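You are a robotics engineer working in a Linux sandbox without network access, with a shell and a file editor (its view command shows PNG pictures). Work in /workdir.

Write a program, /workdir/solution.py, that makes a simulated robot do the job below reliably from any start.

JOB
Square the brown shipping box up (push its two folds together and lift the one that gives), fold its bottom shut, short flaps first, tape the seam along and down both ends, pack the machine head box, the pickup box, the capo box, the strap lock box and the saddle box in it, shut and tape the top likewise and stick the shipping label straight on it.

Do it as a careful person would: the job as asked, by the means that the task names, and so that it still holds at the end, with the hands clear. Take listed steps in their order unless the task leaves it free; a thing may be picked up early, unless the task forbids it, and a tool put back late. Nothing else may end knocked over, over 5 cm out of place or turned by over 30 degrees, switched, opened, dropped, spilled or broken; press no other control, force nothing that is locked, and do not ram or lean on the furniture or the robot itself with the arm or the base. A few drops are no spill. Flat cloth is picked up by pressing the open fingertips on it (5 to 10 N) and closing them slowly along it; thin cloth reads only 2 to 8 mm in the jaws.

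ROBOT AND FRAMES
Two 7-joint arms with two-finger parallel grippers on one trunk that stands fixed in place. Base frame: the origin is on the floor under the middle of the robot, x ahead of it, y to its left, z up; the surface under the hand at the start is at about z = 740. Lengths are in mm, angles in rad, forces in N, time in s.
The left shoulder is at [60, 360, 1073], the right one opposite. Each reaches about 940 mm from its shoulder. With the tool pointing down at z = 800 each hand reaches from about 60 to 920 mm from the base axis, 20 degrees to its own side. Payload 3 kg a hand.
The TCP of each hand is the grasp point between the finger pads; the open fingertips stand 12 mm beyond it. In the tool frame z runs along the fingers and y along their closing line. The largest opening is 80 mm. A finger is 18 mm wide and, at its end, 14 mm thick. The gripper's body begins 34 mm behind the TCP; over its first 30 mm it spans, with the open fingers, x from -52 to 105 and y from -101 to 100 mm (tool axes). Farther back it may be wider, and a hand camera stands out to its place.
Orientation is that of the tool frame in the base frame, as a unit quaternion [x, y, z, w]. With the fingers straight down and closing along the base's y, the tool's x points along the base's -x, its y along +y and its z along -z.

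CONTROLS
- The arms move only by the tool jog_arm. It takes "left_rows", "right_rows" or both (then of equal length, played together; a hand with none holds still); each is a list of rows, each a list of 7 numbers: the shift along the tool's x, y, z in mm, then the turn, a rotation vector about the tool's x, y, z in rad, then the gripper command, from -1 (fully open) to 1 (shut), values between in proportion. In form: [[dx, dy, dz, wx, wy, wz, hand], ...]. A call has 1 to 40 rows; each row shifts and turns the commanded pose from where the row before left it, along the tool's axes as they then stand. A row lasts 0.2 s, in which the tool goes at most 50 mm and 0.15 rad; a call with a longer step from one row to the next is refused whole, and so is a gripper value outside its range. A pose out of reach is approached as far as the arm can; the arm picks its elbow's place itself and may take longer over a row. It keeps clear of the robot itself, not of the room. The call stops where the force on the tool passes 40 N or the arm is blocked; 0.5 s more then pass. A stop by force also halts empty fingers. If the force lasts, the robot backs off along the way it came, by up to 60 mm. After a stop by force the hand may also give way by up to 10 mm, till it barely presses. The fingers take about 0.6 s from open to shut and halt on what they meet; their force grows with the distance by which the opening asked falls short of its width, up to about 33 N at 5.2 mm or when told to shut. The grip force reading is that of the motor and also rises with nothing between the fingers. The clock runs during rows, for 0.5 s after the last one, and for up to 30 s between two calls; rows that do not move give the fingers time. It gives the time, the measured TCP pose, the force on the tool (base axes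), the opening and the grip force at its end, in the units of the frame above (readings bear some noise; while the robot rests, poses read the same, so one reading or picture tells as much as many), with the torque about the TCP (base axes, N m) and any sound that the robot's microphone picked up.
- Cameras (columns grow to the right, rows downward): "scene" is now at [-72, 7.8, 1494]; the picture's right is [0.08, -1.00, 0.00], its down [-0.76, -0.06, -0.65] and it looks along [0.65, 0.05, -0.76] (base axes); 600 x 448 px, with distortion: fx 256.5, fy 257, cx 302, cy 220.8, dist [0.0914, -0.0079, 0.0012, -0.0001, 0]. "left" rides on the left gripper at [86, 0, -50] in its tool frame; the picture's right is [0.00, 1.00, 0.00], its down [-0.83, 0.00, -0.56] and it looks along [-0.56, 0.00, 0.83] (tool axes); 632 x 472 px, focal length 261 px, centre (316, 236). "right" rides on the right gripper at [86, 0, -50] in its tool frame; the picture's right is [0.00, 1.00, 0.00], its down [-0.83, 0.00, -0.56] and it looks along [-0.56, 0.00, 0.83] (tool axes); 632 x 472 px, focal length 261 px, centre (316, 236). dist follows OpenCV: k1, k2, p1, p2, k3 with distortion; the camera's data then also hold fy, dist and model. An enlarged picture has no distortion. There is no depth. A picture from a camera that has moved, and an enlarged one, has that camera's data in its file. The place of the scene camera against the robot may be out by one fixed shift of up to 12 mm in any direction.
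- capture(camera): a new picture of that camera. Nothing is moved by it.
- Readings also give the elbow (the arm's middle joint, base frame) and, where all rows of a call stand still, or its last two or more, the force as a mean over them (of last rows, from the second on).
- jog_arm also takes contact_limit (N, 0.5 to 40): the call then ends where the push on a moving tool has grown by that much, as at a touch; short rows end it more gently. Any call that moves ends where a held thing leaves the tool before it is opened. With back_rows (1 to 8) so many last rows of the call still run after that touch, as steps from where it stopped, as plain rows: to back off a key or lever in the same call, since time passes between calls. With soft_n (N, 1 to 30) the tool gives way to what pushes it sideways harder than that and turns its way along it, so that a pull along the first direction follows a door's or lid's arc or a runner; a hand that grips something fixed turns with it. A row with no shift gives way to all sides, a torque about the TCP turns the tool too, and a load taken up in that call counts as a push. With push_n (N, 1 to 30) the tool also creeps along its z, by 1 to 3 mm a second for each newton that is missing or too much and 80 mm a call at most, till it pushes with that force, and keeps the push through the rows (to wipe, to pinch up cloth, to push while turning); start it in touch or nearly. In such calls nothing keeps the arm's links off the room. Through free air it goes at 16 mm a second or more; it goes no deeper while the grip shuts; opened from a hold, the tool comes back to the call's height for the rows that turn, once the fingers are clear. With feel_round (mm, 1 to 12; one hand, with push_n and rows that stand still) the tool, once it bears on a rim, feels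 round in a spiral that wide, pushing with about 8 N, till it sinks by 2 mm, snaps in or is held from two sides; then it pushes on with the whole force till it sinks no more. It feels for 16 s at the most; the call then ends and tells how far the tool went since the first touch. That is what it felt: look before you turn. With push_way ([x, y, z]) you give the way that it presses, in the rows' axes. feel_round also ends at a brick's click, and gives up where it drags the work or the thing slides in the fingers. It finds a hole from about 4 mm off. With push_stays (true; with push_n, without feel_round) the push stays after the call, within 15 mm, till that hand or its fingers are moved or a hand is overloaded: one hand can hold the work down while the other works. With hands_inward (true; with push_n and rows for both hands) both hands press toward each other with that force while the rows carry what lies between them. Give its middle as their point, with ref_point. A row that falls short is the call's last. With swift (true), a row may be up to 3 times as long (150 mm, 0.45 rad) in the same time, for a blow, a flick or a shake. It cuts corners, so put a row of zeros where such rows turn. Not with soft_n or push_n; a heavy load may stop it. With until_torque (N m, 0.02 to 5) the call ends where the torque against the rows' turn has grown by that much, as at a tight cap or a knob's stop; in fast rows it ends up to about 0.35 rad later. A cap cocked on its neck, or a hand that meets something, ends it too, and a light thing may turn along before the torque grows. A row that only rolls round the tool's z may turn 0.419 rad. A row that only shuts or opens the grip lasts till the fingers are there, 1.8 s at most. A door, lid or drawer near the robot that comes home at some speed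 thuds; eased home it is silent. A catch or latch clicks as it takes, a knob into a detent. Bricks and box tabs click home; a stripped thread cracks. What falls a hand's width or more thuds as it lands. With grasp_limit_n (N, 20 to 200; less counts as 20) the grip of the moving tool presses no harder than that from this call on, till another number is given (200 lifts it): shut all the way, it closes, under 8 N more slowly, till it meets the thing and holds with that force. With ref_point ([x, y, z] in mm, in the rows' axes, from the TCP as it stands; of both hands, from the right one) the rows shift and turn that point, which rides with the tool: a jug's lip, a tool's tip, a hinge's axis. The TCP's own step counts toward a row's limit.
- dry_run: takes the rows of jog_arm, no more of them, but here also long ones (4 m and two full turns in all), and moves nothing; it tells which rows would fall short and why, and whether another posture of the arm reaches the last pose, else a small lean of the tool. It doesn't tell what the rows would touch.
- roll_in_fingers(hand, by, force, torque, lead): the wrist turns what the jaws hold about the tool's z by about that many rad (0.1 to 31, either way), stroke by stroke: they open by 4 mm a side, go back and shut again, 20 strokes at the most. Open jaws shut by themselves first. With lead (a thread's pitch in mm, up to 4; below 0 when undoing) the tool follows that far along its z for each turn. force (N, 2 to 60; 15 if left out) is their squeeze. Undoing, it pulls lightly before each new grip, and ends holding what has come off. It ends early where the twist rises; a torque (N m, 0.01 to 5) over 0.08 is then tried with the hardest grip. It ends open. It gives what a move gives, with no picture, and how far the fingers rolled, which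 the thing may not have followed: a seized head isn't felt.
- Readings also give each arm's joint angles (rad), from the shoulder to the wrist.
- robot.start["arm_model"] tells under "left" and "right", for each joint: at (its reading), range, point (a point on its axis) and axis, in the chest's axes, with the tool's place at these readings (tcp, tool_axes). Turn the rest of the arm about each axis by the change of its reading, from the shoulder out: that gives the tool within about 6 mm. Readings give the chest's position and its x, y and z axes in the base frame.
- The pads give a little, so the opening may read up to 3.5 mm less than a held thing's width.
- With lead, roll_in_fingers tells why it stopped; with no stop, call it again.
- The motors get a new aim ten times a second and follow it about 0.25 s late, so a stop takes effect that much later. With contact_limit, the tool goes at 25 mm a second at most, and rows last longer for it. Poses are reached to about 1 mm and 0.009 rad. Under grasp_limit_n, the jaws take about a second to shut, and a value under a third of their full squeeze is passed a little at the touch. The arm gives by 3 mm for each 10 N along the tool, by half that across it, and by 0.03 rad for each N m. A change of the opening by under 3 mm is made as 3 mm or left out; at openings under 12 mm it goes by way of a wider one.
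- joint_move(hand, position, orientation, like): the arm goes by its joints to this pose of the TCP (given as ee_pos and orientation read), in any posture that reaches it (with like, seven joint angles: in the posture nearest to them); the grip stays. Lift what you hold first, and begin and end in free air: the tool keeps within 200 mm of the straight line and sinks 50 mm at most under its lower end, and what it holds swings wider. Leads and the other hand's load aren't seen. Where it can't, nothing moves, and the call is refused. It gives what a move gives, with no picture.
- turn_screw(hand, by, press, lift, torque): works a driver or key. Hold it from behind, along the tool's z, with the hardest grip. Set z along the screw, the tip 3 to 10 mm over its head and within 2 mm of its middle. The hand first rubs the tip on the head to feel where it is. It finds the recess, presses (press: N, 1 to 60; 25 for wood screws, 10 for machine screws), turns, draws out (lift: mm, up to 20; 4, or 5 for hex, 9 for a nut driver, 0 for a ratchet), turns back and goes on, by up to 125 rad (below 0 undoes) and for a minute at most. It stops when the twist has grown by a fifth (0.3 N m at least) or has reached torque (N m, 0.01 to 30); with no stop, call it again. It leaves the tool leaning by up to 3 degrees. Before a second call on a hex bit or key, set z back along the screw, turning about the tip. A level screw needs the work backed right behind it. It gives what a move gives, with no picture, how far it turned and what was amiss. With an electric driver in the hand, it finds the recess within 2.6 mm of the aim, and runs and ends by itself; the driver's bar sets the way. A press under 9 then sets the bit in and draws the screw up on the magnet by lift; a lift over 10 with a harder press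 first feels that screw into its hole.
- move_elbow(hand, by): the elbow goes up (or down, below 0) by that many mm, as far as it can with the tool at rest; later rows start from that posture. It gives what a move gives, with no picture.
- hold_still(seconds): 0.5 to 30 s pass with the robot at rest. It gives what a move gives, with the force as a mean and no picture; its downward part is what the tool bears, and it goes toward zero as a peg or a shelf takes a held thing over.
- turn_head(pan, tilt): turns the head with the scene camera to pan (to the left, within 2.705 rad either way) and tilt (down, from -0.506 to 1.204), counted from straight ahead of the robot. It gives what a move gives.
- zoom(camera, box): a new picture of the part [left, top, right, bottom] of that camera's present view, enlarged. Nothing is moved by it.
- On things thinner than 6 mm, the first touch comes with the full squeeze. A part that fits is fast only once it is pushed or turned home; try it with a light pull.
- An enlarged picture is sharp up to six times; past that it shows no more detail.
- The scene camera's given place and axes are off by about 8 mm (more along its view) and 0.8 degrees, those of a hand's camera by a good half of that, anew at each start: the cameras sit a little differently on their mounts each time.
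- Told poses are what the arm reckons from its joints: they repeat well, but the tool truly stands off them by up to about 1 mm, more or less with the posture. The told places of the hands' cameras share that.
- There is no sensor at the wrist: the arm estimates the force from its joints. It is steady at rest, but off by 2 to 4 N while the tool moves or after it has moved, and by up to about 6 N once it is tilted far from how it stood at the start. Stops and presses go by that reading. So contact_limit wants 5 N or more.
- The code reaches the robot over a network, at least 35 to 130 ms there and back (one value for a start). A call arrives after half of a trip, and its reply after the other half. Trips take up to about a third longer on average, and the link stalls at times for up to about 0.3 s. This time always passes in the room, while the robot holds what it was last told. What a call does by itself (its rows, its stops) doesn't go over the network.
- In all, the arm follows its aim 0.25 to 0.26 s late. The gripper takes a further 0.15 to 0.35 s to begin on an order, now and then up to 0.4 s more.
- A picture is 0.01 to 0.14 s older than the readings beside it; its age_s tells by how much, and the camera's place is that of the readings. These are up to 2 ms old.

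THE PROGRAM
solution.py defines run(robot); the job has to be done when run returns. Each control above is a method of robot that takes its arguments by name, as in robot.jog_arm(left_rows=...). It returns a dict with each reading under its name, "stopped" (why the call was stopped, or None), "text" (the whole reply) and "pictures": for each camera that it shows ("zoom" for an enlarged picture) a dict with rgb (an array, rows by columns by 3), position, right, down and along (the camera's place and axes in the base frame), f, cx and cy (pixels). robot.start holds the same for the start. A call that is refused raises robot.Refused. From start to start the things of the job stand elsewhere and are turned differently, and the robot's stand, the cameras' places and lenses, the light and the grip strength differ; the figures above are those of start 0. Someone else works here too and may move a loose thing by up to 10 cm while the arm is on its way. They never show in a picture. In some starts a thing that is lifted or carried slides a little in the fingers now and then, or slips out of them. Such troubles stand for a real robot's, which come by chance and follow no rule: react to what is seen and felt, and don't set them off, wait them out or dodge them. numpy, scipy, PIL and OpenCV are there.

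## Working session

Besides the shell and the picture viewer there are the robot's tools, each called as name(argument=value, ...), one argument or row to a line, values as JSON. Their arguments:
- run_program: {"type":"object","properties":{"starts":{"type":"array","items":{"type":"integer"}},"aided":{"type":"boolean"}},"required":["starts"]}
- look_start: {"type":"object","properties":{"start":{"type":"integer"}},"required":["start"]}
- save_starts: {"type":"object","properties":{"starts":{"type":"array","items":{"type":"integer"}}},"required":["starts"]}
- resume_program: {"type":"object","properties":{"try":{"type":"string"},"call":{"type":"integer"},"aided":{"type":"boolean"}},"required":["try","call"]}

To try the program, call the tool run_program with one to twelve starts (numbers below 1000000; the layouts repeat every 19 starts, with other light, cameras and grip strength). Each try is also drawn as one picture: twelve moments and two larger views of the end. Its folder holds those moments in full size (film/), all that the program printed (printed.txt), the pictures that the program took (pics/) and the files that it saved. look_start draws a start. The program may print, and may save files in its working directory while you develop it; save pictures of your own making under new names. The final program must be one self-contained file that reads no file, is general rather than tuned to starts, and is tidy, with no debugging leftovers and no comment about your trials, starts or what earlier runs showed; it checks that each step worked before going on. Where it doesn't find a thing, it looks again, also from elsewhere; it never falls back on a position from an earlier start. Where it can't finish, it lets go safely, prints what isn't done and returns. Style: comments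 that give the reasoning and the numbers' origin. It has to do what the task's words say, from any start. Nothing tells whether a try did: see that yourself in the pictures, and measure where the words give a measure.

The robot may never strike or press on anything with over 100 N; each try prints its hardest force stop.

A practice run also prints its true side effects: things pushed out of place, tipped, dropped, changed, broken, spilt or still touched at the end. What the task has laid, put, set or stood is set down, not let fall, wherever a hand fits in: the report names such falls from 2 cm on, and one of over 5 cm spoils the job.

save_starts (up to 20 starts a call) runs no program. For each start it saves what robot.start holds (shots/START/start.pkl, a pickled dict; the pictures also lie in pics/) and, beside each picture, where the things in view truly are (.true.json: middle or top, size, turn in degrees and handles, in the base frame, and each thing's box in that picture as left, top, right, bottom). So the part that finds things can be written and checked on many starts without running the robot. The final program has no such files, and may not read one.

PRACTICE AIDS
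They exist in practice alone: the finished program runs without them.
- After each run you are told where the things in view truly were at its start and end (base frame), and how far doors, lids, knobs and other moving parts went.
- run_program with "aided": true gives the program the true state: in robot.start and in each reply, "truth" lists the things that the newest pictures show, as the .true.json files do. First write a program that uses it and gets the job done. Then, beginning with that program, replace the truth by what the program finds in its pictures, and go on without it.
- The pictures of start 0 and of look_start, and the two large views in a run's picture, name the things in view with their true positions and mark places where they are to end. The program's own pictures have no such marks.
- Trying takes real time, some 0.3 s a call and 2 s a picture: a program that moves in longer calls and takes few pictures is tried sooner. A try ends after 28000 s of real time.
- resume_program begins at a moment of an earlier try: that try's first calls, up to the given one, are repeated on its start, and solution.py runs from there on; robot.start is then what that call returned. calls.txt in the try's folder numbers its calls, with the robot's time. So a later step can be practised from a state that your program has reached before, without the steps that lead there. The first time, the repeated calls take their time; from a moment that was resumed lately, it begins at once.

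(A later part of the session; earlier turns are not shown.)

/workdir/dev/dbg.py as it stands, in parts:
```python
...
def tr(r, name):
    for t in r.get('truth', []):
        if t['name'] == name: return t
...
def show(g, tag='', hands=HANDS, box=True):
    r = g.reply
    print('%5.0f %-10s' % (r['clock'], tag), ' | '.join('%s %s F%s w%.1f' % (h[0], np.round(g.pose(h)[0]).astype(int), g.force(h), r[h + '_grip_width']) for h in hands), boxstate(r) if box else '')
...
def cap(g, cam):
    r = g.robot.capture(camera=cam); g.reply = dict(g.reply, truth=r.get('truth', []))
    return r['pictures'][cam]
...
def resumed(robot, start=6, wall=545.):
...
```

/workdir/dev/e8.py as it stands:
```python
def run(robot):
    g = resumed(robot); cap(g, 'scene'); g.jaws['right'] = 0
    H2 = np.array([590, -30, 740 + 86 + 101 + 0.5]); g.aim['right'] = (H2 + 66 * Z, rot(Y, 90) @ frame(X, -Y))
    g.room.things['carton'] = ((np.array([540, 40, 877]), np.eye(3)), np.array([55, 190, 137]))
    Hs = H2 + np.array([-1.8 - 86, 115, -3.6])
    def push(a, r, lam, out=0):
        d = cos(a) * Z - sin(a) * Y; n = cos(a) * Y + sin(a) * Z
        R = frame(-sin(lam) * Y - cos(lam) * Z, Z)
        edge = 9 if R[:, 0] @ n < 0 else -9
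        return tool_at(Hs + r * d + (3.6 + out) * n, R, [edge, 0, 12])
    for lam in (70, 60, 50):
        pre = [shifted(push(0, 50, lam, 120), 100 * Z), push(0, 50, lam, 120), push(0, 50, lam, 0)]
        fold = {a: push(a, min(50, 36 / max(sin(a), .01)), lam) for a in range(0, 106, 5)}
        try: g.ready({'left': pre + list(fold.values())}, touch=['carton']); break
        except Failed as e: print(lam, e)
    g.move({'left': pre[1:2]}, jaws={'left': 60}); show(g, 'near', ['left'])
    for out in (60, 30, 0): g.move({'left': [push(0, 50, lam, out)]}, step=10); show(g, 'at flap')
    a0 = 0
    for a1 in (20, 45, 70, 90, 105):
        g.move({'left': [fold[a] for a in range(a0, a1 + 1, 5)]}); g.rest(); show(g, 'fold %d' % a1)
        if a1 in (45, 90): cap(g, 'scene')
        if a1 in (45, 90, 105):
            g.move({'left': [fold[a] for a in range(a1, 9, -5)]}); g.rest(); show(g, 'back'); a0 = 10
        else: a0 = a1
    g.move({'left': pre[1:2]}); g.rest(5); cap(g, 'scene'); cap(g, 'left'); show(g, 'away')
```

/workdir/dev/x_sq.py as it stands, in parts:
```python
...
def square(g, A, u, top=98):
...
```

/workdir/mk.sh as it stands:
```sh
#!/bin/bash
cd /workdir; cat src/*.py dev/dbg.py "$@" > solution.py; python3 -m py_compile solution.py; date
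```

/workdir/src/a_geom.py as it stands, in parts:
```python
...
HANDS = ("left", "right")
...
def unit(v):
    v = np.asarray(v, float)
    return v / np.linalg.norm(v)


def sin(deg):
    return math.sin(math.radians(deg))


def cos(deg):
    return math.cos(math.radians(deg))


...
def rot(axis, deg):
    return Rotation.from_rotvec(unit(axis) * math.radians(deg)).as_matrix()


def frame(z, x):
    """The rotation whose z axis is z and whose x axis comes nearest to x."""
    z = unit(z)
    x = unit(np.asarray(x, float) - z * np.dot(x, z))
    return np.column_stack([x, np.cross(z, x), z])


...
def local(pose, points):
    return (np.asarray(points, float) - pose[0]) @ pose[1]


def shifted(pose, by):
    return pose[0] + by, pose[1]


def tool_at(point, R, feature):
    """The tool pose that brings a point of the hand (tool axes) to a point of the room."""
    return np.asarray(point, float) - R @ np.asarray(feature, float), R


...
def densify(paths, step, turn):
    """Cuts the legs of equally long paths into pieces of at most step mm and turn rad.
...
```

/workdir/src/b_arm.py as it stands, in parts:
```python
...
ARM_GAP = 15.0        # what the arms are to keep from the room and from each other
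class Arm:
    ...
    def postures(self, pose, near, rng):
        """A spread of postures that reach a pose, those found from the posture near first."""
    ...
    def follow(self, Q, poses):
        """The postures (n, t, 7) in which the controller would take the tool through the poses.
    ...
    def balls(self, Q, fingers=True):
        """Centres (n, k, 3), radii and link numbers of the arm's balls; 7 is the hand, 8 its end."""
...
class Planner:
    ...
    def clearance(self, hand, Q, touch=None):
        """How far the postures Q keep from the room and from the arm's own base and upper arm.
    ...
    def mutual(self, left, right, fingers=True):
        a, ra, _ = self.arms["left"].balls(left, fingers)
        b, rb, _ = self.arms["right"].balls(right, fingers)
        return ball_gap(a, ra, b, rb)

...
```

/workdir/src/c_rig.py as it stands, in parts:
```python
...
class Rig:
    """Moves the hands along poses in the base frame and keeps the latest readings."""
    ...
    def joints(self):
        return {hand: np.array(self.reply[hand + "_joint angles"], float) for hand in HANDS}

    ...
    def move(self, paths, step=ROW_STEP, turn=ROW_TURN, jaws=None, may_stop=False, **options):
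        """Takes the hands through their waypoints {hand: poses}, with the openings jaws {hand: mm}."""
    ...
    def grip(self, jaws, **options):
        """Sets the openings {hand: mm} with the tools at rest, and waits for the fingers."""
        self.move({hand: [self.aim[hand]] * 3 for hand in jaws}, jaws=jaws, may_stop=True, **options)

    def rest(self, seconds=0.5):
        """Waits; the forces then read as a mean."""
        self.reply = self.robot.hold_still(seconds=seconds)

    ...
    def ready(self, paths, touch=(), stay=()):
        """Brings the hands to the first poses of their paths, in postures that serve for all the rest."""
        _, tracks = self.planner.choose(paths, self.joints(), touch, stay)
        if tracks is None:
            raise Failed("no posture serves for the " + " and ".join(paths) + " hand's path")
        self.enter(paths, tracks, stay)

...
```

```bash
cd /workdir && cat >> dev/dbg.py <<'EOF'
def why(g, paths, touch=(), stay=()):
    P = g.planner; now = g.joints()
    dense, legs = densify({h: [p[0]] + list(p) for h, p in paths.items()}, 30, 0.12)
    best = {}
    for h in paths:
        arm = P.arms[h]; Q = now[h][None] if h in stay else arm.postures(dense[h][0], now[h], P.rng)
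        if not len(Q): print('   why', h, 'first pose unreachable'); continue
        T, res = arm.follow(Q, dense[h])
        cl = np.array([P.clearance(h, t, touch).min() for t in T])
        for i in np.argsort(-np.minimum(res, cl / ARM_GAP - 1))[:2]:
            t = T[i]; c, r, link = arm.balls(t, touch is None); k = int(np.argmin(P.clearance(h, t, touch)))
            parts = {'top': (c[k, :, 2] - g.room.top - r)[link >= 2].min(), 'wall': ((c[k] - g.room.wall[0]) @ g.room.wall[1] - r)[link >= 2].min()}
            for n, (pose, half) in g.room.things.items():
                out = np.abs(local(pose, c[k])) - half; gp = np.linalg.norm(np.maximum(out, 0), axis=-1) + np.minimum(out.max(-1), 0) - r
                gp = gp[(link >= 2) & ((link < 7) | (n not in (touch or ())))]; parts[n] = gp.min()
            n = min(parts, key=parts.get); m = np.minimum(t - arm.low, arm.high - t); j = np.unravel_index(m.argmin(), m.shape)
            print('   why', h, 'reserve %.1f (joint %d margin %.2f at wp %d) clearance %.0f at wp %d, nearest %s %.0f' % (res[i], j[1] + 1, m.min(), legs[j[0]] - 1, cl[i], legs[k] - 1, n, parts[n]), np.round(t[0], 1))
            best.setdefault(h, t)
    n = len(legs); pair = [best.get(h, np.tile(now[h], (n, 1))) for h in HANDS]
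    m = P.mutual(*pair, False); print('   why mutual %.0f at wp %d' % (m.min(), legs[int(m.argmin())] - 1))
_ready = Rig.ready
def ready_why(g, paths, touch=(), stay=()):
    try: _ready(g, paths, touch, stay)
    except Failed as e:
        if 'no posture' in str(e): why(g, paths, touch, stay)
        raise
Rig.ready = ready_why
EOF
python3 - <<'EOF'
s=open('/workdir/dev/e8.py').read()
s=s.replace("np.array([540, 40, 877]), np.eye(3)), np.array([55, 190, 137])","np.array([540, -30, 877]), np.eye(3)), np.array([55, 115, 137])")
s=s.replace("        except Failed as e: print(lam, e)\n","        except Failed as e: print(lam, e)\n    else: return\n")
open('/workdir/dev/e8.py','w').write(s)
EOF
./mk.sh dev/e8.py
```

```text
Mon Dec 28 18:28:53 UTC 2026
```

resume_program(
  try="014_start6",
  call=22,
  aided=true,
)

```text
start 6: the program crashed; ended at 53 s after 7 calls; force stops 0; side effects: post carton left bottom is still touched; post carton back bottom is still touched; post carton front bottom is still touched; picture: runs/016_start6/film.png
truly, at the start (base frame, mm): brown shipping box middle [535.0, 171.0, 742.0], turned -90.0 degrees; machine head box middle [726.0, 376.0, 759.0], turned -90.0 degrees; brown shipping box inside top [490.0, 171.0, 829.0], turned -90.0 degrees; pickup box middle [411.0, 440.0, 758.0], turned -83.0 degrees; capo box middle [594.0, 447.0, 754.0], turned -87.0 degrees; strap lock box middle [798.0, 248.0, 755.0], turned -62.0 degrees; saddle box middle [821.0, 36.0, 752.0], turned -68.0 degrees; shipping label middle [680.0, -380.0, 815.0], turned -90.0 degrees; brown shipping box back wall middle [535.0, -1.0, 752.0], turned to 178.0 degrees (shut 90.0, open 0.0); red tape gun middle [548.0, -216.0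, 769.0], turned 2.0 degrees; brown shipping box back bottom flap middle [441.0, -1.0, 752.0], turned to 0.0 degrees (shut 90.0, open 0.0); brown shipping box back top flap middle [629.0, -1.0, 752.0], turned to 0.0 degrees (shut 90.0, open 0.0); brown shipping box left bottom flap middle [445.0, 200.0, 749.0], turned to 0.0 degrees (shut 90.0, open 0.0); brown shipping box front bottom flap middle [441.0, 171.0, 742.0], turned to 0.0 degrees (shut 90.0, open 0.0); brown shipping box left wall middle [535.0, 200.0, 749.0], turned to 2.0 degrees (shut 90.0, open 0.0); brown shipping box front top flap middle [629.0, 171.0, 742.0], turned to 0.0 degrees (shut 90.0, open 0.0)
truly, at the end (base frame, mm): brown shipping box middle [424.0, -16.0, 878.0], turned -110.0 degrees; machine head box middle [726.0, 376.0, 759.0], turned -90.0 degrees; pickup box middle [411.0, 440.0, 758.0], turned -83.0 degrees; capo box middle [594.0, 447.0, 754.0], turned -87.0 degrees; strap lock box middle [798.0, 248.0, 755.0], turned -62.0 degrees; saddle box middle [821.0, 36.0, 752.0], turned -68.0 degrees; shipping label middle [680.0, -380.0, 815.0], turned -90.0 degrees; brown shipping box back bottom flap middle [595.0, -35.0, 972.0], turned to 3.7 degrees (shut 90.0, open 0.0); brown shipping box left bottom flap middle [550.0, 85.0, 968.0], turned to -0.5 degrees (shut 90.0, open 0.0); brown shipping box left wall middle [550.0, 84.0, 877.0], turned to 103.4 degrees (shut 90.0, open 0.0); brown shipping box back wall middle [598.0, -36.0, 878.0], turned to 76.6 degrees (shut 90.0, open 0.0); brown shipping box front bottom flap middle [427.0, -17.0, 972.0], turned to 4.3 degrees (shut 90.0, open 0.0); brown shipping box right bottom flap middle [471.0, -137.0, 968.0], turned to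 -1.4 degrees (shut 90.0, open 0.0); brown shipping box left top flap middle [550.0, 85.0, 787.0], turned to -1.1 degrees (shut 90.0, open 0.0); brown shipping box right wall middle [472.0, -136.0, 878.0], turned to 103.4 degrees (shut 90.0, open 0.0); brown shipping box back top flap middle [597.0, -36.0, 783.0], turned to 1.0 degrees (shut 90.0, open 0.0)
truly, parts that move: brown shipping box back wall turns from 90 (shut) to 0 (open) degrees: 178 at the start, 76.6 to 178 on the way, 76.6 at the end; brown shipping box back bottom flap turns from 90 (shut) to 0 (open) degrees: 0 at the start, 0 to 8.9 on the way, 3.7 at the end; brown shipping box back top flap turns from 90 (shut) to 0 (open) degrees: 0 at the start, 0 to 1 on the way, 1 at the end; brown shipping box left bottom flap turns from 90 (shut) to 0 (open) degrees: 0 at the start, -2.8 to 1.1 on the way, -0.5 at the end; brown shipping box front bottom flap turns from 90 (shut) to 0 (open) degrees: 0 at the start, 0 to 5.6 on the way, 4.3 at the end; brown shipping box left wall turns from 90 (shut) to 0 (open) degrees: 2 at the start, 2 to 103.4 on the way, 103.4 at the end; brown shipping box front top flap turns from 90 (shut) to 0 (open) degrees: 0 at the start, 0 to 1.5 on the way, 1.2 at the end; brown shipping box right bottom flap turns from 90 (shut) to 0 (open) degrees: -0 at the start, -5.4 to -0 on the way, -1.4 at the end
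   48 near       l [502 223 970] F[ 0.5  2.  -1. ] w60.1 BOX [483.0, 110.0, 882.0] y-90.0 t92 lw:36 rw:36
   50 at flap    l [500 165 969] F[-7.4  9.4 -0.1] w61.7 | r [593 -34 993] F[ 7.7 -6.3 -1. ] w4.3 BOX [461.0, 78.0, 881.0] y-95.0 t91 bbf:4.1 lw:54.2 rw:54.2
   52 at flap    l [502 144 969] F[-8.9 27.  -0.7] w65.3 | r [596 -42 993] F[  9.2 -22.8   0.8] w5.6 BOX [458.0, 56.0, 882.0] y-97.0 t91 bbf:8 lw:61.8 rw:61.8
   NOTE #7 jog_arm ['stopped in row 3 (left hand): the held thing left the tool; the commanded pose is now the measured one']
Traceback (most recent call last):
  File "solution.py", line 578, in run
    for out in (60, 30, 0): g.move({'left': [push(0, 50, lam, out)]}, step=10); show(g, 'at flap')
                            ~~~~~~^^^^^^^^^^^^^^^^^^^^^^^^^^^^^^^^^^^^^^^^^^^^
  File "solution.py", line 403, in move
    raise Failed(stopped)
<run_path>.Failed: stopped in row 3 (left hand): the held thing left the tool; the commanded pose is now the measured one
```

```bash
cd /workdir && cat > dev/e8.py <<'EOF'
def run(robot):
    g = resumed(robot); cap(g, 'scene'); g.jaws['right'] = 0
    g.grip({'right': 50}); g.move({'right': [shifted(g.aim['right'], 70 * Z)]}); cap(g, 'scene'); show(g, 'released')
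    fl = tr(g.reply, 'brown shipping box left bottom flap'); fr = tr(g.reply, 'brown shipping box right bottom flap'); th = tr(g.reply, 'brown shipping box left wall')['now']
    PL, PR = np.array(fl['pivot']), np.array(fr['pivot']); M0 = (PL + PR) / 2; M0[2] = 0; u0 = unit((PR - PL) * [1, 1, 0]); print(M0, u0, th)
    g.room.things['carton'] = ((M0 + 877 * Z, np.eye(3)), np.array([90, 190, 137]))
    M1 = np.array([535, 60, 0.]); u1 = -Y
    def both(M, u, th, z):
        w = rot(Z, th) @ u   # from A to D
        n = np.cross(w, Z)   # inward normal of the left wall
        return {'left': (M - 115 * u - 1.8 * n + z * Z, frame(-Z, -w)), 'right': (M + 115 * u + 1.8 * n + z * Z, frame(-Z, w))}
    zg = 740 + 270 - 22
    seq = [both(M0, u0, th, zg + 70), both(M0, u0, th, zg), both(M0, u0, th, zg + 6), both(M1, u1, th, zg + 6)] + [both(M1, u1, t, zg + 6) for t in (60, 90, 120, 145, 120, 90)] + [both(M1, u1, 90, zg), both(M1, u1, 90, zg + 70)]
    P = lambda a, b: {h: [s[h] for s in seq[a:b]] for h in HANDS}
    g.ready(P(0, 99), touch=['carton'])
    g.move(P(1, 2), jaws={'left': 60, 'right': 60}); g.grip({'left': 0, 'right': 0}); cap(g, 'scene'); show(g, 'gripped')
    for k in range(2, 11):
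        g.move(P(k, k + 1), step=20, turn=0.1); g.rest(); show(g, 'k%d' % k); print('      T', np.round(100 * np.array(g.reply['left_torque'])), np.round(100 * np.array(g.reply['right_torque'])))
    g.grip({'left': 60, 'right': 60}); show(g, 'let go'); g.move(P(11, 12)); g.rest(3); cap(g, 'scene'); show(g, 'up')
EOF
./mk.sh dev/e8.py
```

```text
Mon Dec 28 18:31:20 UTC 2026
```

resume_program(
  try="014_start6",
  call=22,
  aided=true,
)

```text
start 6: the program ran to its end; ended at 86 s after 33 calls; force stops 0; side effects: none; picture: runs/017_start6/film.png
truly, at the start (base frame, mm): brown shipping box middle [535.0, 171.0, 742.0], turned -90.0 degrees; machine head box middle [726.0, 376.0, 759.0], turned -90.0 degrees; brown shipping box inside top [490.0, 171.0, 829.0], turned -90.0 degrees; pickup box middle [411.0, 440.0, 758.0], turned -83.0 degrees; capo box middle [594.0, 447.0, 754.0], turned -87.0 degrees; strap lock box middle [798.0, 248.0, 755.0], turned -62.0 degrees; saddle box middle [821.0, 36.0, 752.0], turned -68.0 degrees; shipping label middle [680.0, -380.0, 815.0], turned -90.0 degrees; brown shipping box back wall middle [535.0, -1.0, 752.0], turned to 178.0 degrees (shut 90.0, open 0.0); red tape gun middle [548.0, -216.0, 769.0], turned 2.0 degrees; brown shipping box back bottom flap middle [441.0, -1.0, 752.0], turned to 0.0 degrees (shut 90.0, open 0.0); brown shipping box back top flap middle [629.0, -1.0, 752.0], turned to 0.0 degrees (shut 90.0, open 0.0); brown shipping box left bottom flap middle [445.0, 200.0, 749.0], turned to 0.0 degrees (shut 90.0, open 0.0); brown shipping box front bottom flap middle [441.0, 171.0, 742.0], turned to 0.0 degrees (shut 90.0, open 0.0); brown shipping box left wall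 middle [535.0, 200.0, 749.0], turned to 2.0 degrees (shut 90.0, open 0.0); brown shipping box front top flap middle [629.0, 171.0, 742.0], turned to 0.0 degrees (shut 90.0, open 0.0)
truly, at the end (base frame, mm): brown shipping box middle [446.0, 60.0, 877.0], turned -90.0 degrees; machine head box middle [726.0, 376.0, 759.0], turned -90.0 degrees; brown shipping box inside top [534.0, 60.0, 922.0], turned -90.0 degrees; pickup box middle [411.0, 440.0, 758.0], turned -83.0 degrees; capo box middle [594.0, 447.0, 754.0], turned -87.0 degrees; strap lock box middle [798.0, 248.0, 755.0], turned -62.0 degrees; saddle box middle [821.0, 36.0, 752.0], turned -68.0 degrees; shipping label middle [680.0, -380.0, 815.0], turned -90.0 degrees; brown shipping box left bottom flap middle [534.0, 177.0, 968.0], turned to -0.2 degrees (shut 90.0, open 0.0); brown shipping box right bottom flap middle [535.0, -57.0, 968.0], turned to 0.1 degrees (shut 90.0, open 0.0); brown shipping box back bottom flap middle [622.0, 60.0, 972.0], turned to 0.5 degrees (shut 90.0, open 0.0); brown shipping box front bottom flap middle [446.0, 60.0, 972.0], turned to 0.0 degrees (shut 90.0, open 0.0); brown shipping box left wall middle [534.0, 177.0, 877.0], turned to 89.7 degrees (shut 90.0, open 0.0); brown shipping box right wall middle [535.0, -57.0, 877.0], turned to 89.7 degrees (shut 90.0, open 0.0); brown shipping box back wall middle [622.0, 60.0, 877.0], turned to 90.3 degrees (shut 90.0, open 0.0); brown shipping box left top flap middle [534.0, 178.0, 787.0], turned to -1.1 degrees (shut 90.0, open 0.0)
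truly, parts that move: brown shipping box back wall turns from 90 (shut) to 0 (open) degrees: 178 at the start, 45 to 178 on the way, 90.3 at the end; brown shipping box back bottom flap turns from 90 (shut) to 0 (open) degrees: 0 at the start, 0 to 0.6 on the way, 0.5 at the end; brown shipping box back top flap turns from 90 (shut) to 0 (open) degrees: 0 at the start, 0 to 0 on the way, 0 at the end; brown shipping box left bottom flap turns from 90 (shut) to 0 (open) degrees: 0 at the start, -0.2 to 1.1 on the way, -0.2 at the end; brown shipping box front bottom flap turns from 90 (shut) to 0 (open) degrees: 0 at the start, 0 to 0 on the way, 0 at the end; brown shipping box left wall turns from 90 (shut) to 0 (open) degrees: 2 at the start, 2 to 135 on the way, 89.7 at the end; brown shipping box front top flap turns from 90 (shut) to 0 (open) degrees: 0 at the start, 0 to 1.5 on the way, 1.5 at the end; brown shipping box right bottom flap turns from 90 (shut) to 0 (open) degrees: -0 at the start, -0.4 to 0.2 on the way, 0.1 at the end
   45 released   l [535 297 874] F[ 0.3 -0.8 -0.5] w39.9 | r [ 590  -30 1064] F[-0.1  0.2 -0.2] w49.8 BOX [484.0, 108.0, 877.0] y-90.0 t90 lw:36 rw:36
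[536.5  38.5   0. ] [-0. -1.  0.] 36.0
   posture off by 0.13
   posture off by 0.14
   57 gripped    l [539 154 989] F[ 0.7 -1.5 -0.9] w3.3 | r [533 -78 988] F[0.9 0.1 1.3] w3.3 BOX [484.0, 109.0, 877.0] y-91.0 t90 lw:36.2 rw:36.2
   59 k2         l [539 155 994] F[ 0.8 -0.5 -2.1] w3.3 | r [533 -77 994] F[-0.3 -0.2  0. ] w3.3 BOX [484.0, 109.0, 883.0] y-91.0 t90 lw:36.1 rw:36.1
      T [  0. -13. -17.] [ 1. -2.  3.]
   61 k3         l [536 176 994] F[ 0.5 -2.3 -1.2] w3.3 | r [533 -56 994] F[ 0.4  1.  -0.1] w3.3 BOX [482.0, 129.0, 883.0] y-90.0 t90 lw:36 rw:36
      T [ -5. -17.  -2.] [-3.  6. 17.]
   64 k4         l [537 177 994] F[ 0.3 -0.4 -0.6] w3.3 | r [534 -57 994] F[ 0.1 -0.6 -0.9] w3.3 BOX [459.0, 103.0, 883.0] y-90.0 t90 lw:60.1 rw:60.1
      T [  5.  -7. -35.] [-3.  0.  5.]
   66 k5         l [535 177 994] F[-0.5 -0.8 -1. ] w3.3 | r [535 -57 994] F[ 1.3  0.8 -0.4] w3.3 BOX [447.0, 60.0, 882.0] y-90.0 t90 lw:89.9 rw:89.9
      T [ 5. -7. -9.] [-13.   0.  14.]
   69 k6         l [534 176 994] F[-1.  -0.2 -0.6] w3.3 | r [536 -56 994] F[ 0.9  0.1 -0.8] w3.3 BOX [459.0, 17.0, 882.0] y-90.0 t90 lw:119.8 rw:119.8
      T [  9. -15. -22.] [-14.   1.  -5.]
   72 k7         l [531 175 994] F[-4.  -1.5 -1.1] w5.3 | r [538 -56 994] F[4.9 1.9 0.1] w5.3 BOX [473.0, -3.0, 883.0] y-89.0 t90 lw:135 rw:135
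      T [  3.   3. -44.] [-17.  -1. -58.]
   74 k8         l [534 177 994] F[-0.5 -0.8 -1.6] w3.3 | r [536 -56 994] F[ 0.2 -0.2 -0.8] w3.3 BOX [459.0, 17.0, 883.0] y-90.0 t90 lw:119.7 rw:119.7
      T [ -9.   7. -20.] [ 7. -6.  3.]
   77 k9         l [535 177 994] F[ 0.6  0.3 -1. ] w3.3 | r [535 -57 995] F[ 1.4  0.6 -1.8] w3.3 BOX [446.0, 59.0, 883.0] y-90.0 t90 lw:90.1 rw:90.1
      T [-15.   2. -15.] [ 0.  6. 11.]
   79 k10        l [535 177 988] F[1.2 0.7 0.4] w3.3 | r [535 -57 988] F[ 1.3  0.1 -1.1] w3.3 BOX [446.0, 60.0, 878.0] y-90.0 t90 lw:89.8 rw:89.8
      T [ -8.  14. -16.] [-20.  15.  17.]
   81 let go     l [535 177 988] F[ 0.9  0.8 -0.1] w60.1 | r [535 -57 988] F[ 1.2  0.  -0.4] w60.1 BOX [446.0, 60.0, 877.0] y-90.0 t90 lw:89.7 rw:89.7
   86 up         l [ 535  177 1058] F[ 0.9  0.2 -0.5] w60.1 | r [ 535  -57 1058] F[-0.2 -0.2 -0.8] w60.1 BOX [446.0, 60.0, 877.0] y-90.0 t90 lw:89.7 rw:89.7
```

```bash
cd /workdir && tail -3 runs/017_start6/calls.txt
cat > dev/e9.py <<'EOF'
def run(robot):
    g = resumed(robot); cap(g, 'scene')
    M = np.array([534.5, 60, 0]); g.room.things['carton'] = ((M + 877 * Z, np.eye(3)), np.array([90, 119, 137]))
    def push(o, half, zh, a, r, lam, out=0, cam=1):
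        d = cos(a) * Z - sin(a) * o; n = cos(a) * o + sin(a) * Z
        R = frame(-sin(lam) * o - cos(lam) * Z, cam * (Z * sin(lam) - o * cos(lam)))
        edge = 9 if R[:, 0] @ n < 0 else -9
        return tool_at(M + half * o + zh * Z + r * d + (3.6 + out) * n, R, [edge, 0, 12])
    S = lambda a, out=0: {h: push(o, 115, 923.5, a, min(55, 32 / max(sin(a), .01)), 70, out) for h, o in (('left', Y), ('right', -Y))}
    P = lambda seq: {h: [s[h] for s in seq] for h in HANDS}
    g.ready(P([S(0, 60)] + [S(a) for a in range(0, 101, 10)]), touch=['carton'])
    g.move(P([S(0, 10)]), jaws={'left': 0, 'right': 0}); g.rest(); show(g, 'near')
    for a1 in (15, 30, 50, 90, 100):
        g.move(P([S(a) for a in range(0, a1 + 1, 5)])); g.rest(); show(g, 'fold %d' % a1)
        g.move(P([S(a) for a in range(a1, -1, -5)])); g.rest(); show(g, 'back')
    g.move(P([S(0, 60)])); g.rest(10); cap(g, 'scene'); show(g, 'later')
    L = lambda a, out=0: {h: push(o, 86, 927, a, 55, 30, out, -1) for h, o in (('left', X), ('right', -X))}
    g.ready(P([L(0, 40)] + [L(a) for a in range(0, 91, 10)]), touch=['carton'])
    g.move(P([L(0, 5)]))
    for a in range(5, 91, 5):
        g.move(P([L(a)]), step=5)
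        if a in (10, 20, 30, 45, 60, 75, 90): g.rest(); show(g, 'long %d' % a)
        if a in (30, 90): cap(g, 'scene')
    g.move(P([L(a) for a in range(90, -1, -5)])); g.rest(); cap(g, 'scene'); show(g, 'back')
EOF
./mk.sh dev/e9.py
```

```text
53 82.2 s jog_arm
54 85.7 s hold_still
55 85.8 s capture
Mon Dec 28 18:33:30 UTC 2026
```

resume_program(
  try="017_start6",
  call=55,
  aided=true,
)

```text
start 6: the program crashed; ended at 153 s after 31 calls; force stops 0; side effects: none; picture: runs/018_start6/film.png
truly, at the start (base frame, mm): brown shipping box middle [535.0, 171.0, 742.0], turned -90.0 degrees; machine head box middle [726.0, 376.0, 759.0], turned -90.0 degrees; brown shipping box inside top [490.0, 171.0, 829.0], turned -90.0 degrees; pickup box middle [411.0, 440.0, 758.0], turned -83.0 degrees; capo box middle [594.0, 447.0, 754.0], turned -87.0 degrees; strap lock box middle [798.0, 248.0, 755.0], turned -62.0 degrees; saddle box middle [821.0, 36.0, 752.0], turned -68.0 degrees; shipping label middle [680.0, -380.0, 815.0], turned -90.0 degrees; brown shipping box back wall middle [535.0, -1.0, 752.0], turned to 178.0 degrees (shut 90.0, open 0.0); red tape gun middle [548.0, -216.0, 769.0], turned 2.0 degrees; brown shipping box back bottom flap middle [441.0, -1.0, 752.0], turned to 0.0 degrees (shut 90.0, open 0.0); brown shipping box back top flap middle [629.0, -1.0, 752.0], turned to 0.0 degrees (shut 90.0, open 0.0); brown shipping box left bottom flap middle [445.0, 200.0, 749.0], turned to 0.0 degrees (shut 90.0, open 0.0); brown shipping box front bottom flap middle [441.0, 171.0, 742.0], turned to 0.0 degrees (shut 90.0, open 0.0); brown shipping box left wall middle [535.0, 200.0, 749.0], turned to 2.0 degrees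 (shut 90.0, open 0.0); brown shipping box front top flap middle [629.0, 171.0, 742.0], turned to 0.0 degrees (shut 90.0, open 0.0)
truly, at the end (base frame, mm): brown shipping box middle [446.0, 61.0, 877.0], turned -88.0 degrees; machine head box middle [726.0, 376.0, 759.0], turned -90.0 degrees; pickup box middle [411.0, 440.0, 758.0], turned -83.0 degrees; capo box middle [594.0, 447.0, 754.0], turned -87.0 degrees; strap lock box middle [798.0, 248.0, 755.0], turned -62.0 degrees; saddle box middle [821.0, 36.0, 752.0], turned -68.0 degrees; shipping label middle [680.0, -380.0, 815.0], turned -90.0 degrees; brown shipping box right bottom flap middle [538.0, -23.0, 952.0], turned to 51.1 degrees (shut 90.0, open 0.0); brown shipping box left bottom flap middle [530.0, 143.0, 952.0], turned to 50.9 degrees (shut 90.0, open 0.0); brown shipping box right wall middle [538.0, -57.0, 877.0], turned to 87.6 degrees (shut 90.0, open 0.0); brown shipping box left wall middle [531.0, 176.0, 877.0], turned to 87.6 degrees (shut 90.0, open 0.0); brown shipping box left top flap middle [531.0, 177.0, 787.0], turned to -1.1 degrees (shut 90.0, open 0.0); brown shipping box right top flap middle [537.0, -57.0, 787.0], turned to 0.7 degrees (shut 90.0, open 0.0); brown shipping box back bottom flap middle [622.0, 59.0, 972.0], turned to 0.4 degrees (shut 90.0, open 0.0); brown shipping box front bottom flap middle [446.0, 61.0, 972.0], turned to 0.0 degrees (shut 90.0, open 0.0); red tape gun middle [548.0, -216.0, 769.0], turned 2.0 degrees
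truly, parts that move: brown shipping box back wall turns from 90 (shut) to 0 (open) degrees: 178 at the start, 45 to 178 on the way, 92.4 at the end; brown shipping box back bottom flap turns from 90 (shut) to 0 (open) degrees: 0 at the start, 0 to 0.6 on the way, 0.4 at the end; brown shipping box back top flap turns from 90 (shut) to 0 (open) degrees: 0 at the start, 0 to 0 on the way, 0 at the end; brown shipping box left bottom flap turns from 90 (shut) to 0 (open) degrees: 0 at the start, -0.2 to 94.7 on the way, 50.9 at the end; brown shipping box front bottom flap turns from 90 (shut) to 0 (open) degrees: 0 at the start, 0 to 0 on the way, 0 at the end; brown shipping box left wall turns from 90 (shut) to 0 (open) degrees: 2 at the start, 2 to 135 on the way, 87.6 at the end; brown shipping box front top flap turns from 90 (shut) to 0 (open) degrees: 0 at the start, 0 to 1.5 on the way, 1 at the end; brown shipping box right bottom flap turns from 90 (shut) to 0 (open) degrees: -0 at the start, -0.4 to 95.1 on the way, 51.1 at the end
f:11.2 lw:89.5 rbf:11.5 rw:89.5
  115 fold 50    l [535 154 968] F[-0.6  4.3  6.6] w0.0 | r [535 -33 968] F[ 0.  -3.1  7.5] w0.0 BOX [447.0, 61.0, 877.0] y-90.0 t90 lbf:47.4 lw:89 rbf:47 rw:89
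  119 back       l [534 193 974] F[ 0.2  2.6 -0.6] w0.0 | r [534 -73 974] F[ 0.4 -1.5  1.6] w0.0 BOX [446.0, 60.0, 877.0] y-89.0 t90 lbf:22.9 lw:88.9 rbf:22.6 rw:88.9
  124 fold 90    l [535 151 942] F[0.7 3.1 6.8] w0.0 | r [535 -30 942] F[ 0.9 -2.4  7.2] w0.0 BOX [446.0, 59.0, 877.0] y-89.0 t90 lbf:83.3 lw:88 rbf:83.8 rw:88
  130 back       l [534 193 974] F[-0.3  3.   0.3] w0.0 | r [535 -73 974] F[ 0.7 -1.8  1.8] w0.0 BOX [446.0, 60.0, 877.0] y-88.0 t90 lbf:43.8 lw:87.8 rbf:43.9 rw:87.8
  136 fold 100   l [534 151 936] F[0.5 2.3 6.5] w0.0 | r [535 -31 935] F[0.5 0.3 7.9] w0.0 BOX [446.0, 60.0, 877.0] y-88.0 t90 lbf:94.7 lw:87.8 rbf:95.1 rw:87.8
  141 back       l [534 193 974] F[0.1 2.3 0.7] w0.0 | r [534 -73 975] F[ 0.9 -0.9  2. ] w0.0 BOX [446.0, 61.0, 877.0] y-88.0 t90 lbf:50.9 lw:87.6 rbf:51.1 rw:87.6
  153 later      l [535 253 974] F[0.7 1.2 0.1] w0.0 | r [ 534 -133  974] F[ 0.7 -1.6  0.9] w0.0 BOX [446.0, 61.0, 877.0] y-88.0 t90 lbf:50.9 lw:87.6 rbf:51.1 rw:87.6
   why left reserve -1.3 (joint 4 margin 0.56 at wp 0) clearance 2 at wp 10, nearest carton 2 [ 0.4  1.  -0.   0.7  0.2  1.9 -2.7]
   why left reserve -2.2 (joint 2 margin 0.43 at wp 0) clearance 2 at wp 10, nearest carton 2 [ 0.   1.3  1.3  0.6 -0.9  2.1 -2.4]
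   why right reserve 2.5 (joint 4 margin 0.59 at wp 0) clearance 2 at wp 10, nearest carton 2 [-0.6 -0.5  1.5  2.4  0.   0.4  1. ]
   why right reserve 2.4 (joint 4 margin 0.59 at wp 0) clearance 2 at wp 10, nearest carton 2 [-0.6 -0.4  1.5  2.4 -0.1  0.4  1.1]
   why mutual 6 at wp 0
Traceback (most recent call last):
  File "solution.py", line 578, in run
    g.ready(P([L(0, 40)] + [L(a) for a in range(0, 91, 10)]), touch=['carton'])
    ~~~~~~~^^^^^^^^^^^^^^^^^^^^^^^^^^^^^^^^^^^^^^^^^^^^^^^^^^^^^^^^^^^^^^^^^^^^
  File "solution.py", line 556, in ready_why
    try: _ready(g, paths, touch, stay)
         ~~~~~~^^^^^^^^^^^^^^^^^^^^^^^
  File "solution.py", line 442, in ready
    raise Failed("no posture serves for the " + " and ".join(paths) + " hand's path")
<run_path>.Failed: no posture serves for the left and right hand's path
```

```bash
cd /workdir && tail -2 runs/018_start6/calls.txt
cat > dev/e9.py <<'EOF'
def run(robot):
    g = resumed(robot); cap(g, 'scene')
    M = np.array([534, 60, 0]); g.room.things['carton'] = ((M + 850 * Z, np.eye(3)), np.array([90, 119, 110]))
    def push(o, half, zh, a, r, lam, out=0, cam=1, side=0):
        d = cos(a) * Z - sin(a) * o; n = cos(a) * o + sin(a) * Z
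        R = frame(-sin(lam) * o - cos(lam) * Z, cam * (Z * sin(lam) - o * cos(lam)))
        edge = 9 if R[:, 0] @ n < 0 else -9
        return tool_at(M + half * o + zh * Z + r * d + (3.6 + out) * n + side * Y, R, [edge, 0, 12])
    P = lambda seq: {h: [s[h] for s in seq] for h in HANDS}
    for far, lam in ((-1, 15), (1, 15), (-1, 8), (1, 8)):
        L = lambda a, out=0: {h: push(o, 87.5, 927, a, np.interp(a, [0, 90], [62, 45]), lam, out, -1, sd) for h, o, sd in (('left', far * X, 12), ('right', -far * X, -12))}
        try: g.ready(P([L(0, 30)] + [L(a) for a in range(0, 91, 10)]), touch=['carton']); break
        except Failed as e: print(e)
    else: return
    g.move(P([L(0, 5)]))
    for a in range(5, 91, 5):
        g.move(P([L(a)]), step=5)
        if a in (5, 10, 15, 20, 30, 45, 60, 75, 90): g.rest(); show(g, 'long %d' % a)
        if a in (30, 90): cap(g, 'scene')
    g.move(P([L(a) for a in range(90, -1, -5)])); g.rest(); cap(g, 'scene'); show(g, 'back')
EOF
./mk.sh dev/e9.py
```

```text
85 152.9 s hold_still
86 153.0 s capture
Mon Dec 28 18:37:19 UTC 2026
```

resume_program(
  try="018_start6",
  call=86,
  aided=true,
)

```text
start 6: the program ran to its end; ended at 153 s after 1 calls; force stops 0; side effects: none; picture: runs/019_start6/film.png
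truly, at the start (base frame, mm): brown shipping box middle [535.0, 171.0, 742.0], turned -90.0 degrees; machine head box middle [726.0, 376.0, 759.0], turned -90.0 degrees; brown shipping box inside top [490.0, 171.0, 829.0], turned -90.0 degrees; pickup box middle [411.0, 440.0, 758.0], turned -83.0 degrees; capo box middle [594.0, 447.0, 754.0], turned -87.0 degrees; strap lock box middle [798.0, 248.0, 755.0], turned -62.0 degrees; saddle box middle [821.0, 36.0, 752.0], turned -68.0 degrees; shipping label middle [680.0, -380.0, 815.0], turned -90.0 degrees; brown shipping box back wall middle [535.0, -1.0, 752.0], turned to 178.0 degrees (shut 90.0, open 0.0); red tape gun middle [548.0, -216.0, 769.0], turned 2.0 degrees; brown shipping box back bottom flap middle [441.0, -1.0, 752.0], turned to 0.0 degrees (shut 90.0, open 0.0); brown shipping box back top flap middle [629.0, -1.0, 752.0], turned to 0.0 degrees (shut 90.0, open 0.0); brown shipping box left bottom flap middle [445.0, 200.0, 749.0], turned to 0.0 degrees (shut 90.0, open 0.0); brown shipping box front bottom flap middle [441.0, 171.0, 742.0], turned to 0.0 degrees (shut 90.0, open 0.0); brown shipping box left wall middle [535.0, 200.0, 749.0], turned to 2.0 degrees (shut 90.0, open 0.0); brown shipping box front top flap middle [629.0, 171.0, 742.0], turned to 0.0 degrees (shut 90.0, open 0.0)
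truly, at the end (base frame, mm): brown shipping box middle [446.0, 61.0, 877.0], turned -88.0 degrees; machine head box middle [726.0, 376.0, 759.0], turned -90.0 degrees; brown shipping box inside top [534.0, 63.0, 922.0], turned -88.0 degrees; pickup box middle [411.0, 440.0, 758.0], turned -83.0 degrees; capo box middle [594.0, 447.0, 754.0], turned -87.0 degrees; strap lock box middle [798.0, 248.0, 755.0], turned -62.0 degrees; saddle box middle [821.0, 36.0, 752.0], turned -68.0 degrees; shipping label middle [680.0, -380.0, 815.0], turned -90.0 degrees; brown shipping box right bottom flap middle [538.0, -23.0, 952.0], turned to 51.1 degrees (shut 90.0, open 0.0); brown shipping box left bottom flap middle [530.0, 143.0, 952.0], turned to 50.9 degrees (shut 90.0, open 0.0); brown shipping box right wall middle [538.0, -57.0, 877.0], turned to 87.6 degrees (shut 90.0, open 0.0); brown shipping box left wall middle [531.0, 176.0, 877.0], turned to 87.6 degrees (shut 90.0, open 0.0); brown shipping box right top flap middle [537.0, -57.0, 787.0], turned to 0.7 degrees (shut 90.0, open 0.0); brown shipping box back bottom flap middle [622.0, 59.0, 972.0], turned to 0.4 degrees (shut 90.0, open 0.0); brown shipping box front bottom flap middle [446.0, 61.0, 972.0], turned to 0.0 degrees (shut 90.0, open 0.0); red tape gun middle [548.0, -216.0, 769.0], turned 2.0 degrees
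truly, parts that move: brown shipping box back wall turns from 90 (shut) to 0 (open) degrees: 178 at the start, 90.3 to 178 on the way, 92.4 at the end; brown shipping box back bottom flap turns from 90 (shut) to 0 (open) degrees: 0 at the start, 0 to 0.5 on the way, 0.4 at the end; brown shipping box back top flap turns from 90 (shut) to 0 (open) degrees: 0 at the start, 0 to 0.2 on the way, 0.2 at the end; brown shipping box left bottom flap turns from 90 (shut) to 0 (open) degrees: 0 at the start, -0.2 to 94.7 on the way, 50.9 at the end; brown shipping box front bottom flap turns from 90 (shut) to 0 (open) degrees: 0 at the start, 0 to 0 on the way, 0 at the end; brown shipping box left wall turns from 90 (shut) to 0 (open) degrees: 2 at the start, 2 to 89.7 on the way, 87.6 at the end; brown shipping box front top flap turns from 90 (shut) to 0 (open) degrees: 0 at the start, 0 to 1 on the way, 1 at the end; brown shipping box right bottom flap turns from 90 (shut) to 0 (open) degrees: 0.1 at the start, 0.1 to 95.1 on the way, 51.1 at the end
   why left reserve 2.5 (joint 2 margin 0.44 at wp 0) clearance 68 at wp 10, nearest carton 68 [-0.7 -1.3  1.3  2.5  1.2  1.2 -0.1]
   why left reserve 2.4 (joint 4 margin 0.41 at wp 0) clearance 58 at wp 0, nearest wall 58 [ 1.  -0.3 -0.3  2.6 -0.5  0.6  1.1]
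   why right reserve 1.0 (joint 4 margin 0.76 at wp 0) clearance 68 at wp 10, nearest carton 68 [ 0.4  0.9  0.3  0.9 -0.1  1.6 -2.5]
   why right reserve 1.0 (joint 4 margin 0.75 at wp 0) clearance 68 at wp 10, nearest carton 68 [ 0.6  0.9 -0.   0.9  0.2  1.6 -2.6]
   why mutual -22 at wp 9
no posture serves for the left and right hand's path
   why left reserve 2.1 (joint 7 margin 0.39 at wp 10) clearance 68 at wp 10, nearest carton 68 [-2.  -1.1  1.8  1.3  1.   1.7 -3.2]
   why left reserve 2.1 (joint 7 margin 0.43 at wp 10) clearance 68 at wp 10, nearest carton 68 [ 1.1  1.  -1.2  1.3  0.9  1.7 -3.1]
   why right reserve 2.9 (joint 4 margin 0.70 at wp 0) clearance 68 at wp 10, nearest carton 68 [ 0.8 -0.   0.1  2.3 -0.3  0.7  1.2]
   why right reserve 2.9 (joint 4 margin 0.70 at wp 0) clearance 68 at wp 10, nearest carton 68 [ 0.6 -0.   0.3  2.3 -0.3  0.7  1.1]
   why mutual -89 at wp 0
no posture serves for the left and right hand's path
   why left reserve 2.8 (joint 4 margin 0.47 at wp 0) clearance 67 at wp 0, nearest wall 67 [ 1.  -0.3 -0.3  2.6 -0.2  0.7  0.9]
   why left reserve 2.8 (joint 4 margin 0.46 at wp 0) clearance 70 at wp 10, nearest carton 70 [ 0.8 -0.2 -0.   2.6 -0.2  0.7  0.8]
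   why right reserve 1.9 (joint 2 margin 0.60 at wp 0) clearance 70 at wp 10, nearest carton 70 [-0.   1.1  1.3  1.1 -0.9  1.6 -2.2]
   why right reserve 1.8 (joint 2 margin 0.97 at wp 0) clearance 70 at wp 10, nearest carton 70 [ 0.5  0.8  0.2  1.1 -0.   1.4 -2.5]
   why mutual -18 at wp 10
no posture serves for the left and right hand's path
   why left reserve 2.2 (joint 7 margin 0.51 at wp 9) clearance 70 at wp 10, nearest carton 70 [ 1.2  0.8 -1.1  1.5  0.8  1.5 -3.1]
   why left reserve 2.2 (joint 7 margin 1.02 at wp 0) clearance 70 at wp 10, nearest carton 70 [ 0.2  0.5  0.3  1.5 -0.1  1.3 -2.6]
   why right reserve 2.8 (joint 4 margin 0.75 at wp 0) clearance 70 at wp 10, nearest carton 70 [ 1.   0.  -0.1  2.3 -0.2  0.8  1. ]
   why right reserve 2.8 (joint 4 margin 0.75 at wp 0) clearance 70 at wp 10, nearest carton 70 [ 0.8  0.   0.1  2.3 -0.2  0.8  1. ]
   why mutual -56 at wp 10
no posture serves for the left and right hand's path
```

```bash
cd /workdir && cat > dev/e9.py <<'EOF'
def run(robot):
    g = resumed(robot); cap(g, 'scene')
    M = np.array([534, 60, 0]); g.room.things['carton'] = ((M + 850 * Z, np.eye(3)), np.array([90, 119, 110]))
    g.move({h: [shifted(g.aim[h], 120 * Z + s * 60 * Y)] for h, s in (('left', 1), ('right', -1))})
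    def grip(a, z):
        o = rot(Z, a) @ -X; return (M + 87.8 * o + z * Z, frame(-Z, np.cross(o, Z)))
    path = [grip(2, 1070), grip(2, 993), grip(2, 998)] + [grip(a, 998) for a in range(10, 91, 10)] + [grip(90, 993), grip(90, 1070)]
    g.ready({'right': path}, touch=['carton']); g.move({'right': path[1:2]}, jaws={'right': 40}); g.grip({'right': 0})
    g.move({'right': path[2:-1]}, step=15, turn=0.1); g.grip({'right': 40}); g.move({'right': path[-1:]}); cap(g, 'scene'); show(g, 'turned')
    a, b = (np.array(tr(g.reply, 'brown shipping box %s bottom flap' % k)['pivot']) for k in ('front', 'back')); print(a, b)
    M = (a + b) / 2 * [1, 1, 0]; v = unit((b - a) * [1, 1, 0])
    g.room.things['carton'] = ((M + 850 * Z, np.eye(3)), np.array([119, 90, 110]))
    def push(o, half, zh, a, r, lam, out=0, cam=1):
        d = cos(a) * Z - sin(a) * o; n = cos(a) * o + sin(a) * Z
        R = frame(-sin(lam) * o - cos(lam) * Z, cam * (Z * sin(lam) - o * cos(lam)))
        edge = 9 if R[:, 0] @ n < 0 else -9
        return tool_at(M + half * o + zh * Z + r * d + (3.6 + out) * n, R, [edge, 0, 12])
    P = lambda seq: {h: [s[h] for s in seq] for h in HANDS}
    L = lambda a, out=0: {h: push(o, 86, 927, a, np.interp(a, [0, 90], [62, 50]), 35, out, -1) for h, o in (('left', v), ('right', -v))}
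    g.ready(P([L(0, 30)] + [L(a) for a in range(0, 91, 10)]), touch=['carton'])
    g.move(P([L(0, 5)]), jaws={'left': 0, 'right': 0})
    for a in range(5, 91, 5):
        g.move(P([L(a)]), step=5)
        if a in (5, 10, 15, 20, 30, 45, 60, 75, 90): g.rest(); show(g, 'long %d' % a)
        if a in (30, 90): cap(g, 'scene')
    g.move(P([L(a) for a in range(90, -1, -5)])); g.rest(); cap(g, 'scene'); show(g, 'back')
EOF
./mk.sh dev/e9.py
```

```text
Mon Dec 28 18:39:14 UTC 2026
```

resume_program(
  try="018_start6",
  call=86,
  aided=true,
)

```text
start 6: the program crashed; ended at 154 s after 2 calls; force stops 1, the hardest at 40 N; side effects: none; picture: runs/020_start6/film.png
truly, at the start (base frame, mm): brown shipping box middle [535.0, 171.0, 742.0], turned -90.0 degrees; machine head box middle [726.0, 376.0, 759.0], turned -90.0 degrees; brown shipping box inside top [490.0, 171.0, 829.0], turned -90.0 degrees; pickup box middle [411.0, 440.0, 758.0], turned -83.0 degrees; capo box middle [594.0, 447.0, 754.0], turned -87.0 degrees; strap lock box middle [798.0, 248.0, 755.0], turned -62.0 degrees; saddle box middle [821.0, 36.0, 752.0], turned -68.0 degrees; shipping label middle [680.0, -380.0, 815.0], turned -90.0 degrees; brown shipping box back wall middle [535.0, -1.0, 752.0], turned to 178.0 degrees (shut 90.0, open 0.0); red tape gun middle [548.0, -216.0, 769.0], turned 2.0 degrees; brown shipping box back bottom flap middle [441.0, -1.0, 752.0], turned to 0.0 degrees (shut 90.0, open 0.0); brown shipping box back top flap middle [629.0, -1.0, 752.0], turned to 0.0 degrees (shut 90.0, open 0.0); brown shipping box left bottom flap middle [445.0, 200.0, 749.0], turned to 0.0 degrees (shut 90.0, open 0.0); brown shipping box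 front bottom flap middle [441.0, 171.0, 742.0], turned to 0.0 degrees (shut 90.0, open 0.0); brown shipping box left wall middle [535.0, 200.0, 749.0], turned to 2.0 degrees (shut 90.0, open 0.0); brown shipping box front top flap middle [629.0, 171.0, 742.0], turned to 0.0 degrees (shut 90.0, open 0.0)
truly, at the end (base frame, mm): brown shipping box middle [446.0, 61.0, 877.0], turned -88.0 degrees; machine head box middle [726.0, 376.0, 759.0], turned -90.0 degrees; pickup box middle [411.0, 440.0, 758.0], turned -83.0 degrees; capo box middle [594.0, 447.0, 754.0], turned -87.0 degrees; strap lock box middle [798.0, 248.0, 755.0], turned -62.0 degrees; saddle box middle [821.0, 36.0, 752.0], turned -68.0 degrees; shipping label middle [680.0, -380.0, 815.0], turned -90.0 degrees; brown shipping box left bottom flap middle [530.0, 143.0, 952.0], turned to 50.9 degrees (shut 90.0, open 0.0); brown shipping box right bottom flap middle [538.0, -23.0, 952.0], turned to 51.1 degrees (shut 90.0, open 0.0); brown shipping box left wall middle [531.0, 176.0, 877.0], turned to 87.6 degrees (shut 90.0, open 0.0); brown shipping box right wall middle [538.0, -57.0, 877.0], turned to 87.6 degrees (shut 90.0, open 0.0); brown shipping box front bottom flap middle [446.0, 61.0, 972.0], turned to 0.0 degrees (shut 90.0, open 0.0); brown shipping box back bottom flap middle [622.0, 59.0, 972.0], turned to 0.4 degrees (shut 90.0, open 0.0); brown shipping box left top flap middle [531.0, 177.0, 787.0], turned to -1.1 degrees (shut 90.0, open 0.0); brown shipping box right top flap middle [537.0, -57.0, 787.0], turned to 0.7 degrees (shut 90.0, open 0.0); red tape gun middle [548.0, -216.0, 769.0], turned 2.0 degrees
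truly, parts that move: brown shipping box back wall turns from 90 (shut) to 0 (open) degrees: 178 at the start, 178 to 178 on the way, 178 at the end; brown shipping box back bottom flap turns from 90 (shut) to 0 (open) degrees: 0 at the start, 0 to 0.4 on the way, 0.4 at the end; brown shipping box back top flap turns from 90 (shut) to 0 (open) degrees: 0 at the start, 0 to 0 on the way, 0 at the end; brown shipping box left bottom flap turns from 90 (shut) to 0 (open) degrees: 0 at the start, 0 to 50.9 on the way, 50.9 at the end; brown shipping box front bottom flap turns from 90 (shut) to 0 (open) degrees: 0 at the start, 0 to 0 on the way, 0 at the end; brown shipping box left wall turns from 90 (shut) to 0 (open) degrees: 2 at the start, 2 to 87.6 on the way, 87.6 at the end; brown shipping box front top flap turns from 90 (shut) to 0 (open) degrees: 0 at the start, 0 to 0 on the way, 0 at the end; brown shipping box right bottom flap turns from 90 (shut) to 0 (open) degrees: 51.1 at the start, 51.1 to 51.1 on the way, 51.1 at the end
   NOTE #2 jog_arm ['the left wrist leant on something, up to 27 N', 'stopped in row 3 (left hand): the force on the tool passed its limit at 40 N (the readings are from after the stop); the commanded pose is now the measured one']
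Traceback (most recent call last):
  File "solution.py", line 564, in run
    g.move({h: [shifted(g.aim[h], 120 * Z + s * 60 * Y)] for h, s in (('left', 1), ('right', -1))})
    ~~~~~~^^^^^^^^^^^^^^^^^^^^^^^^^^^^^^^^^^^^^^^^^^^^^^^^^^^^^^^^^^^^^^^^^^^^^^^^^^^^^^^^^^^^^^^^^
  File "solution.py", line 403, in move
    raise Failed(stopped)
<run_path>.Failed: stopped in row 3 (left hand): the force on the tool passed its limit at 40 N (the readings are from after the stop); the commanded pose is now the measured one
```

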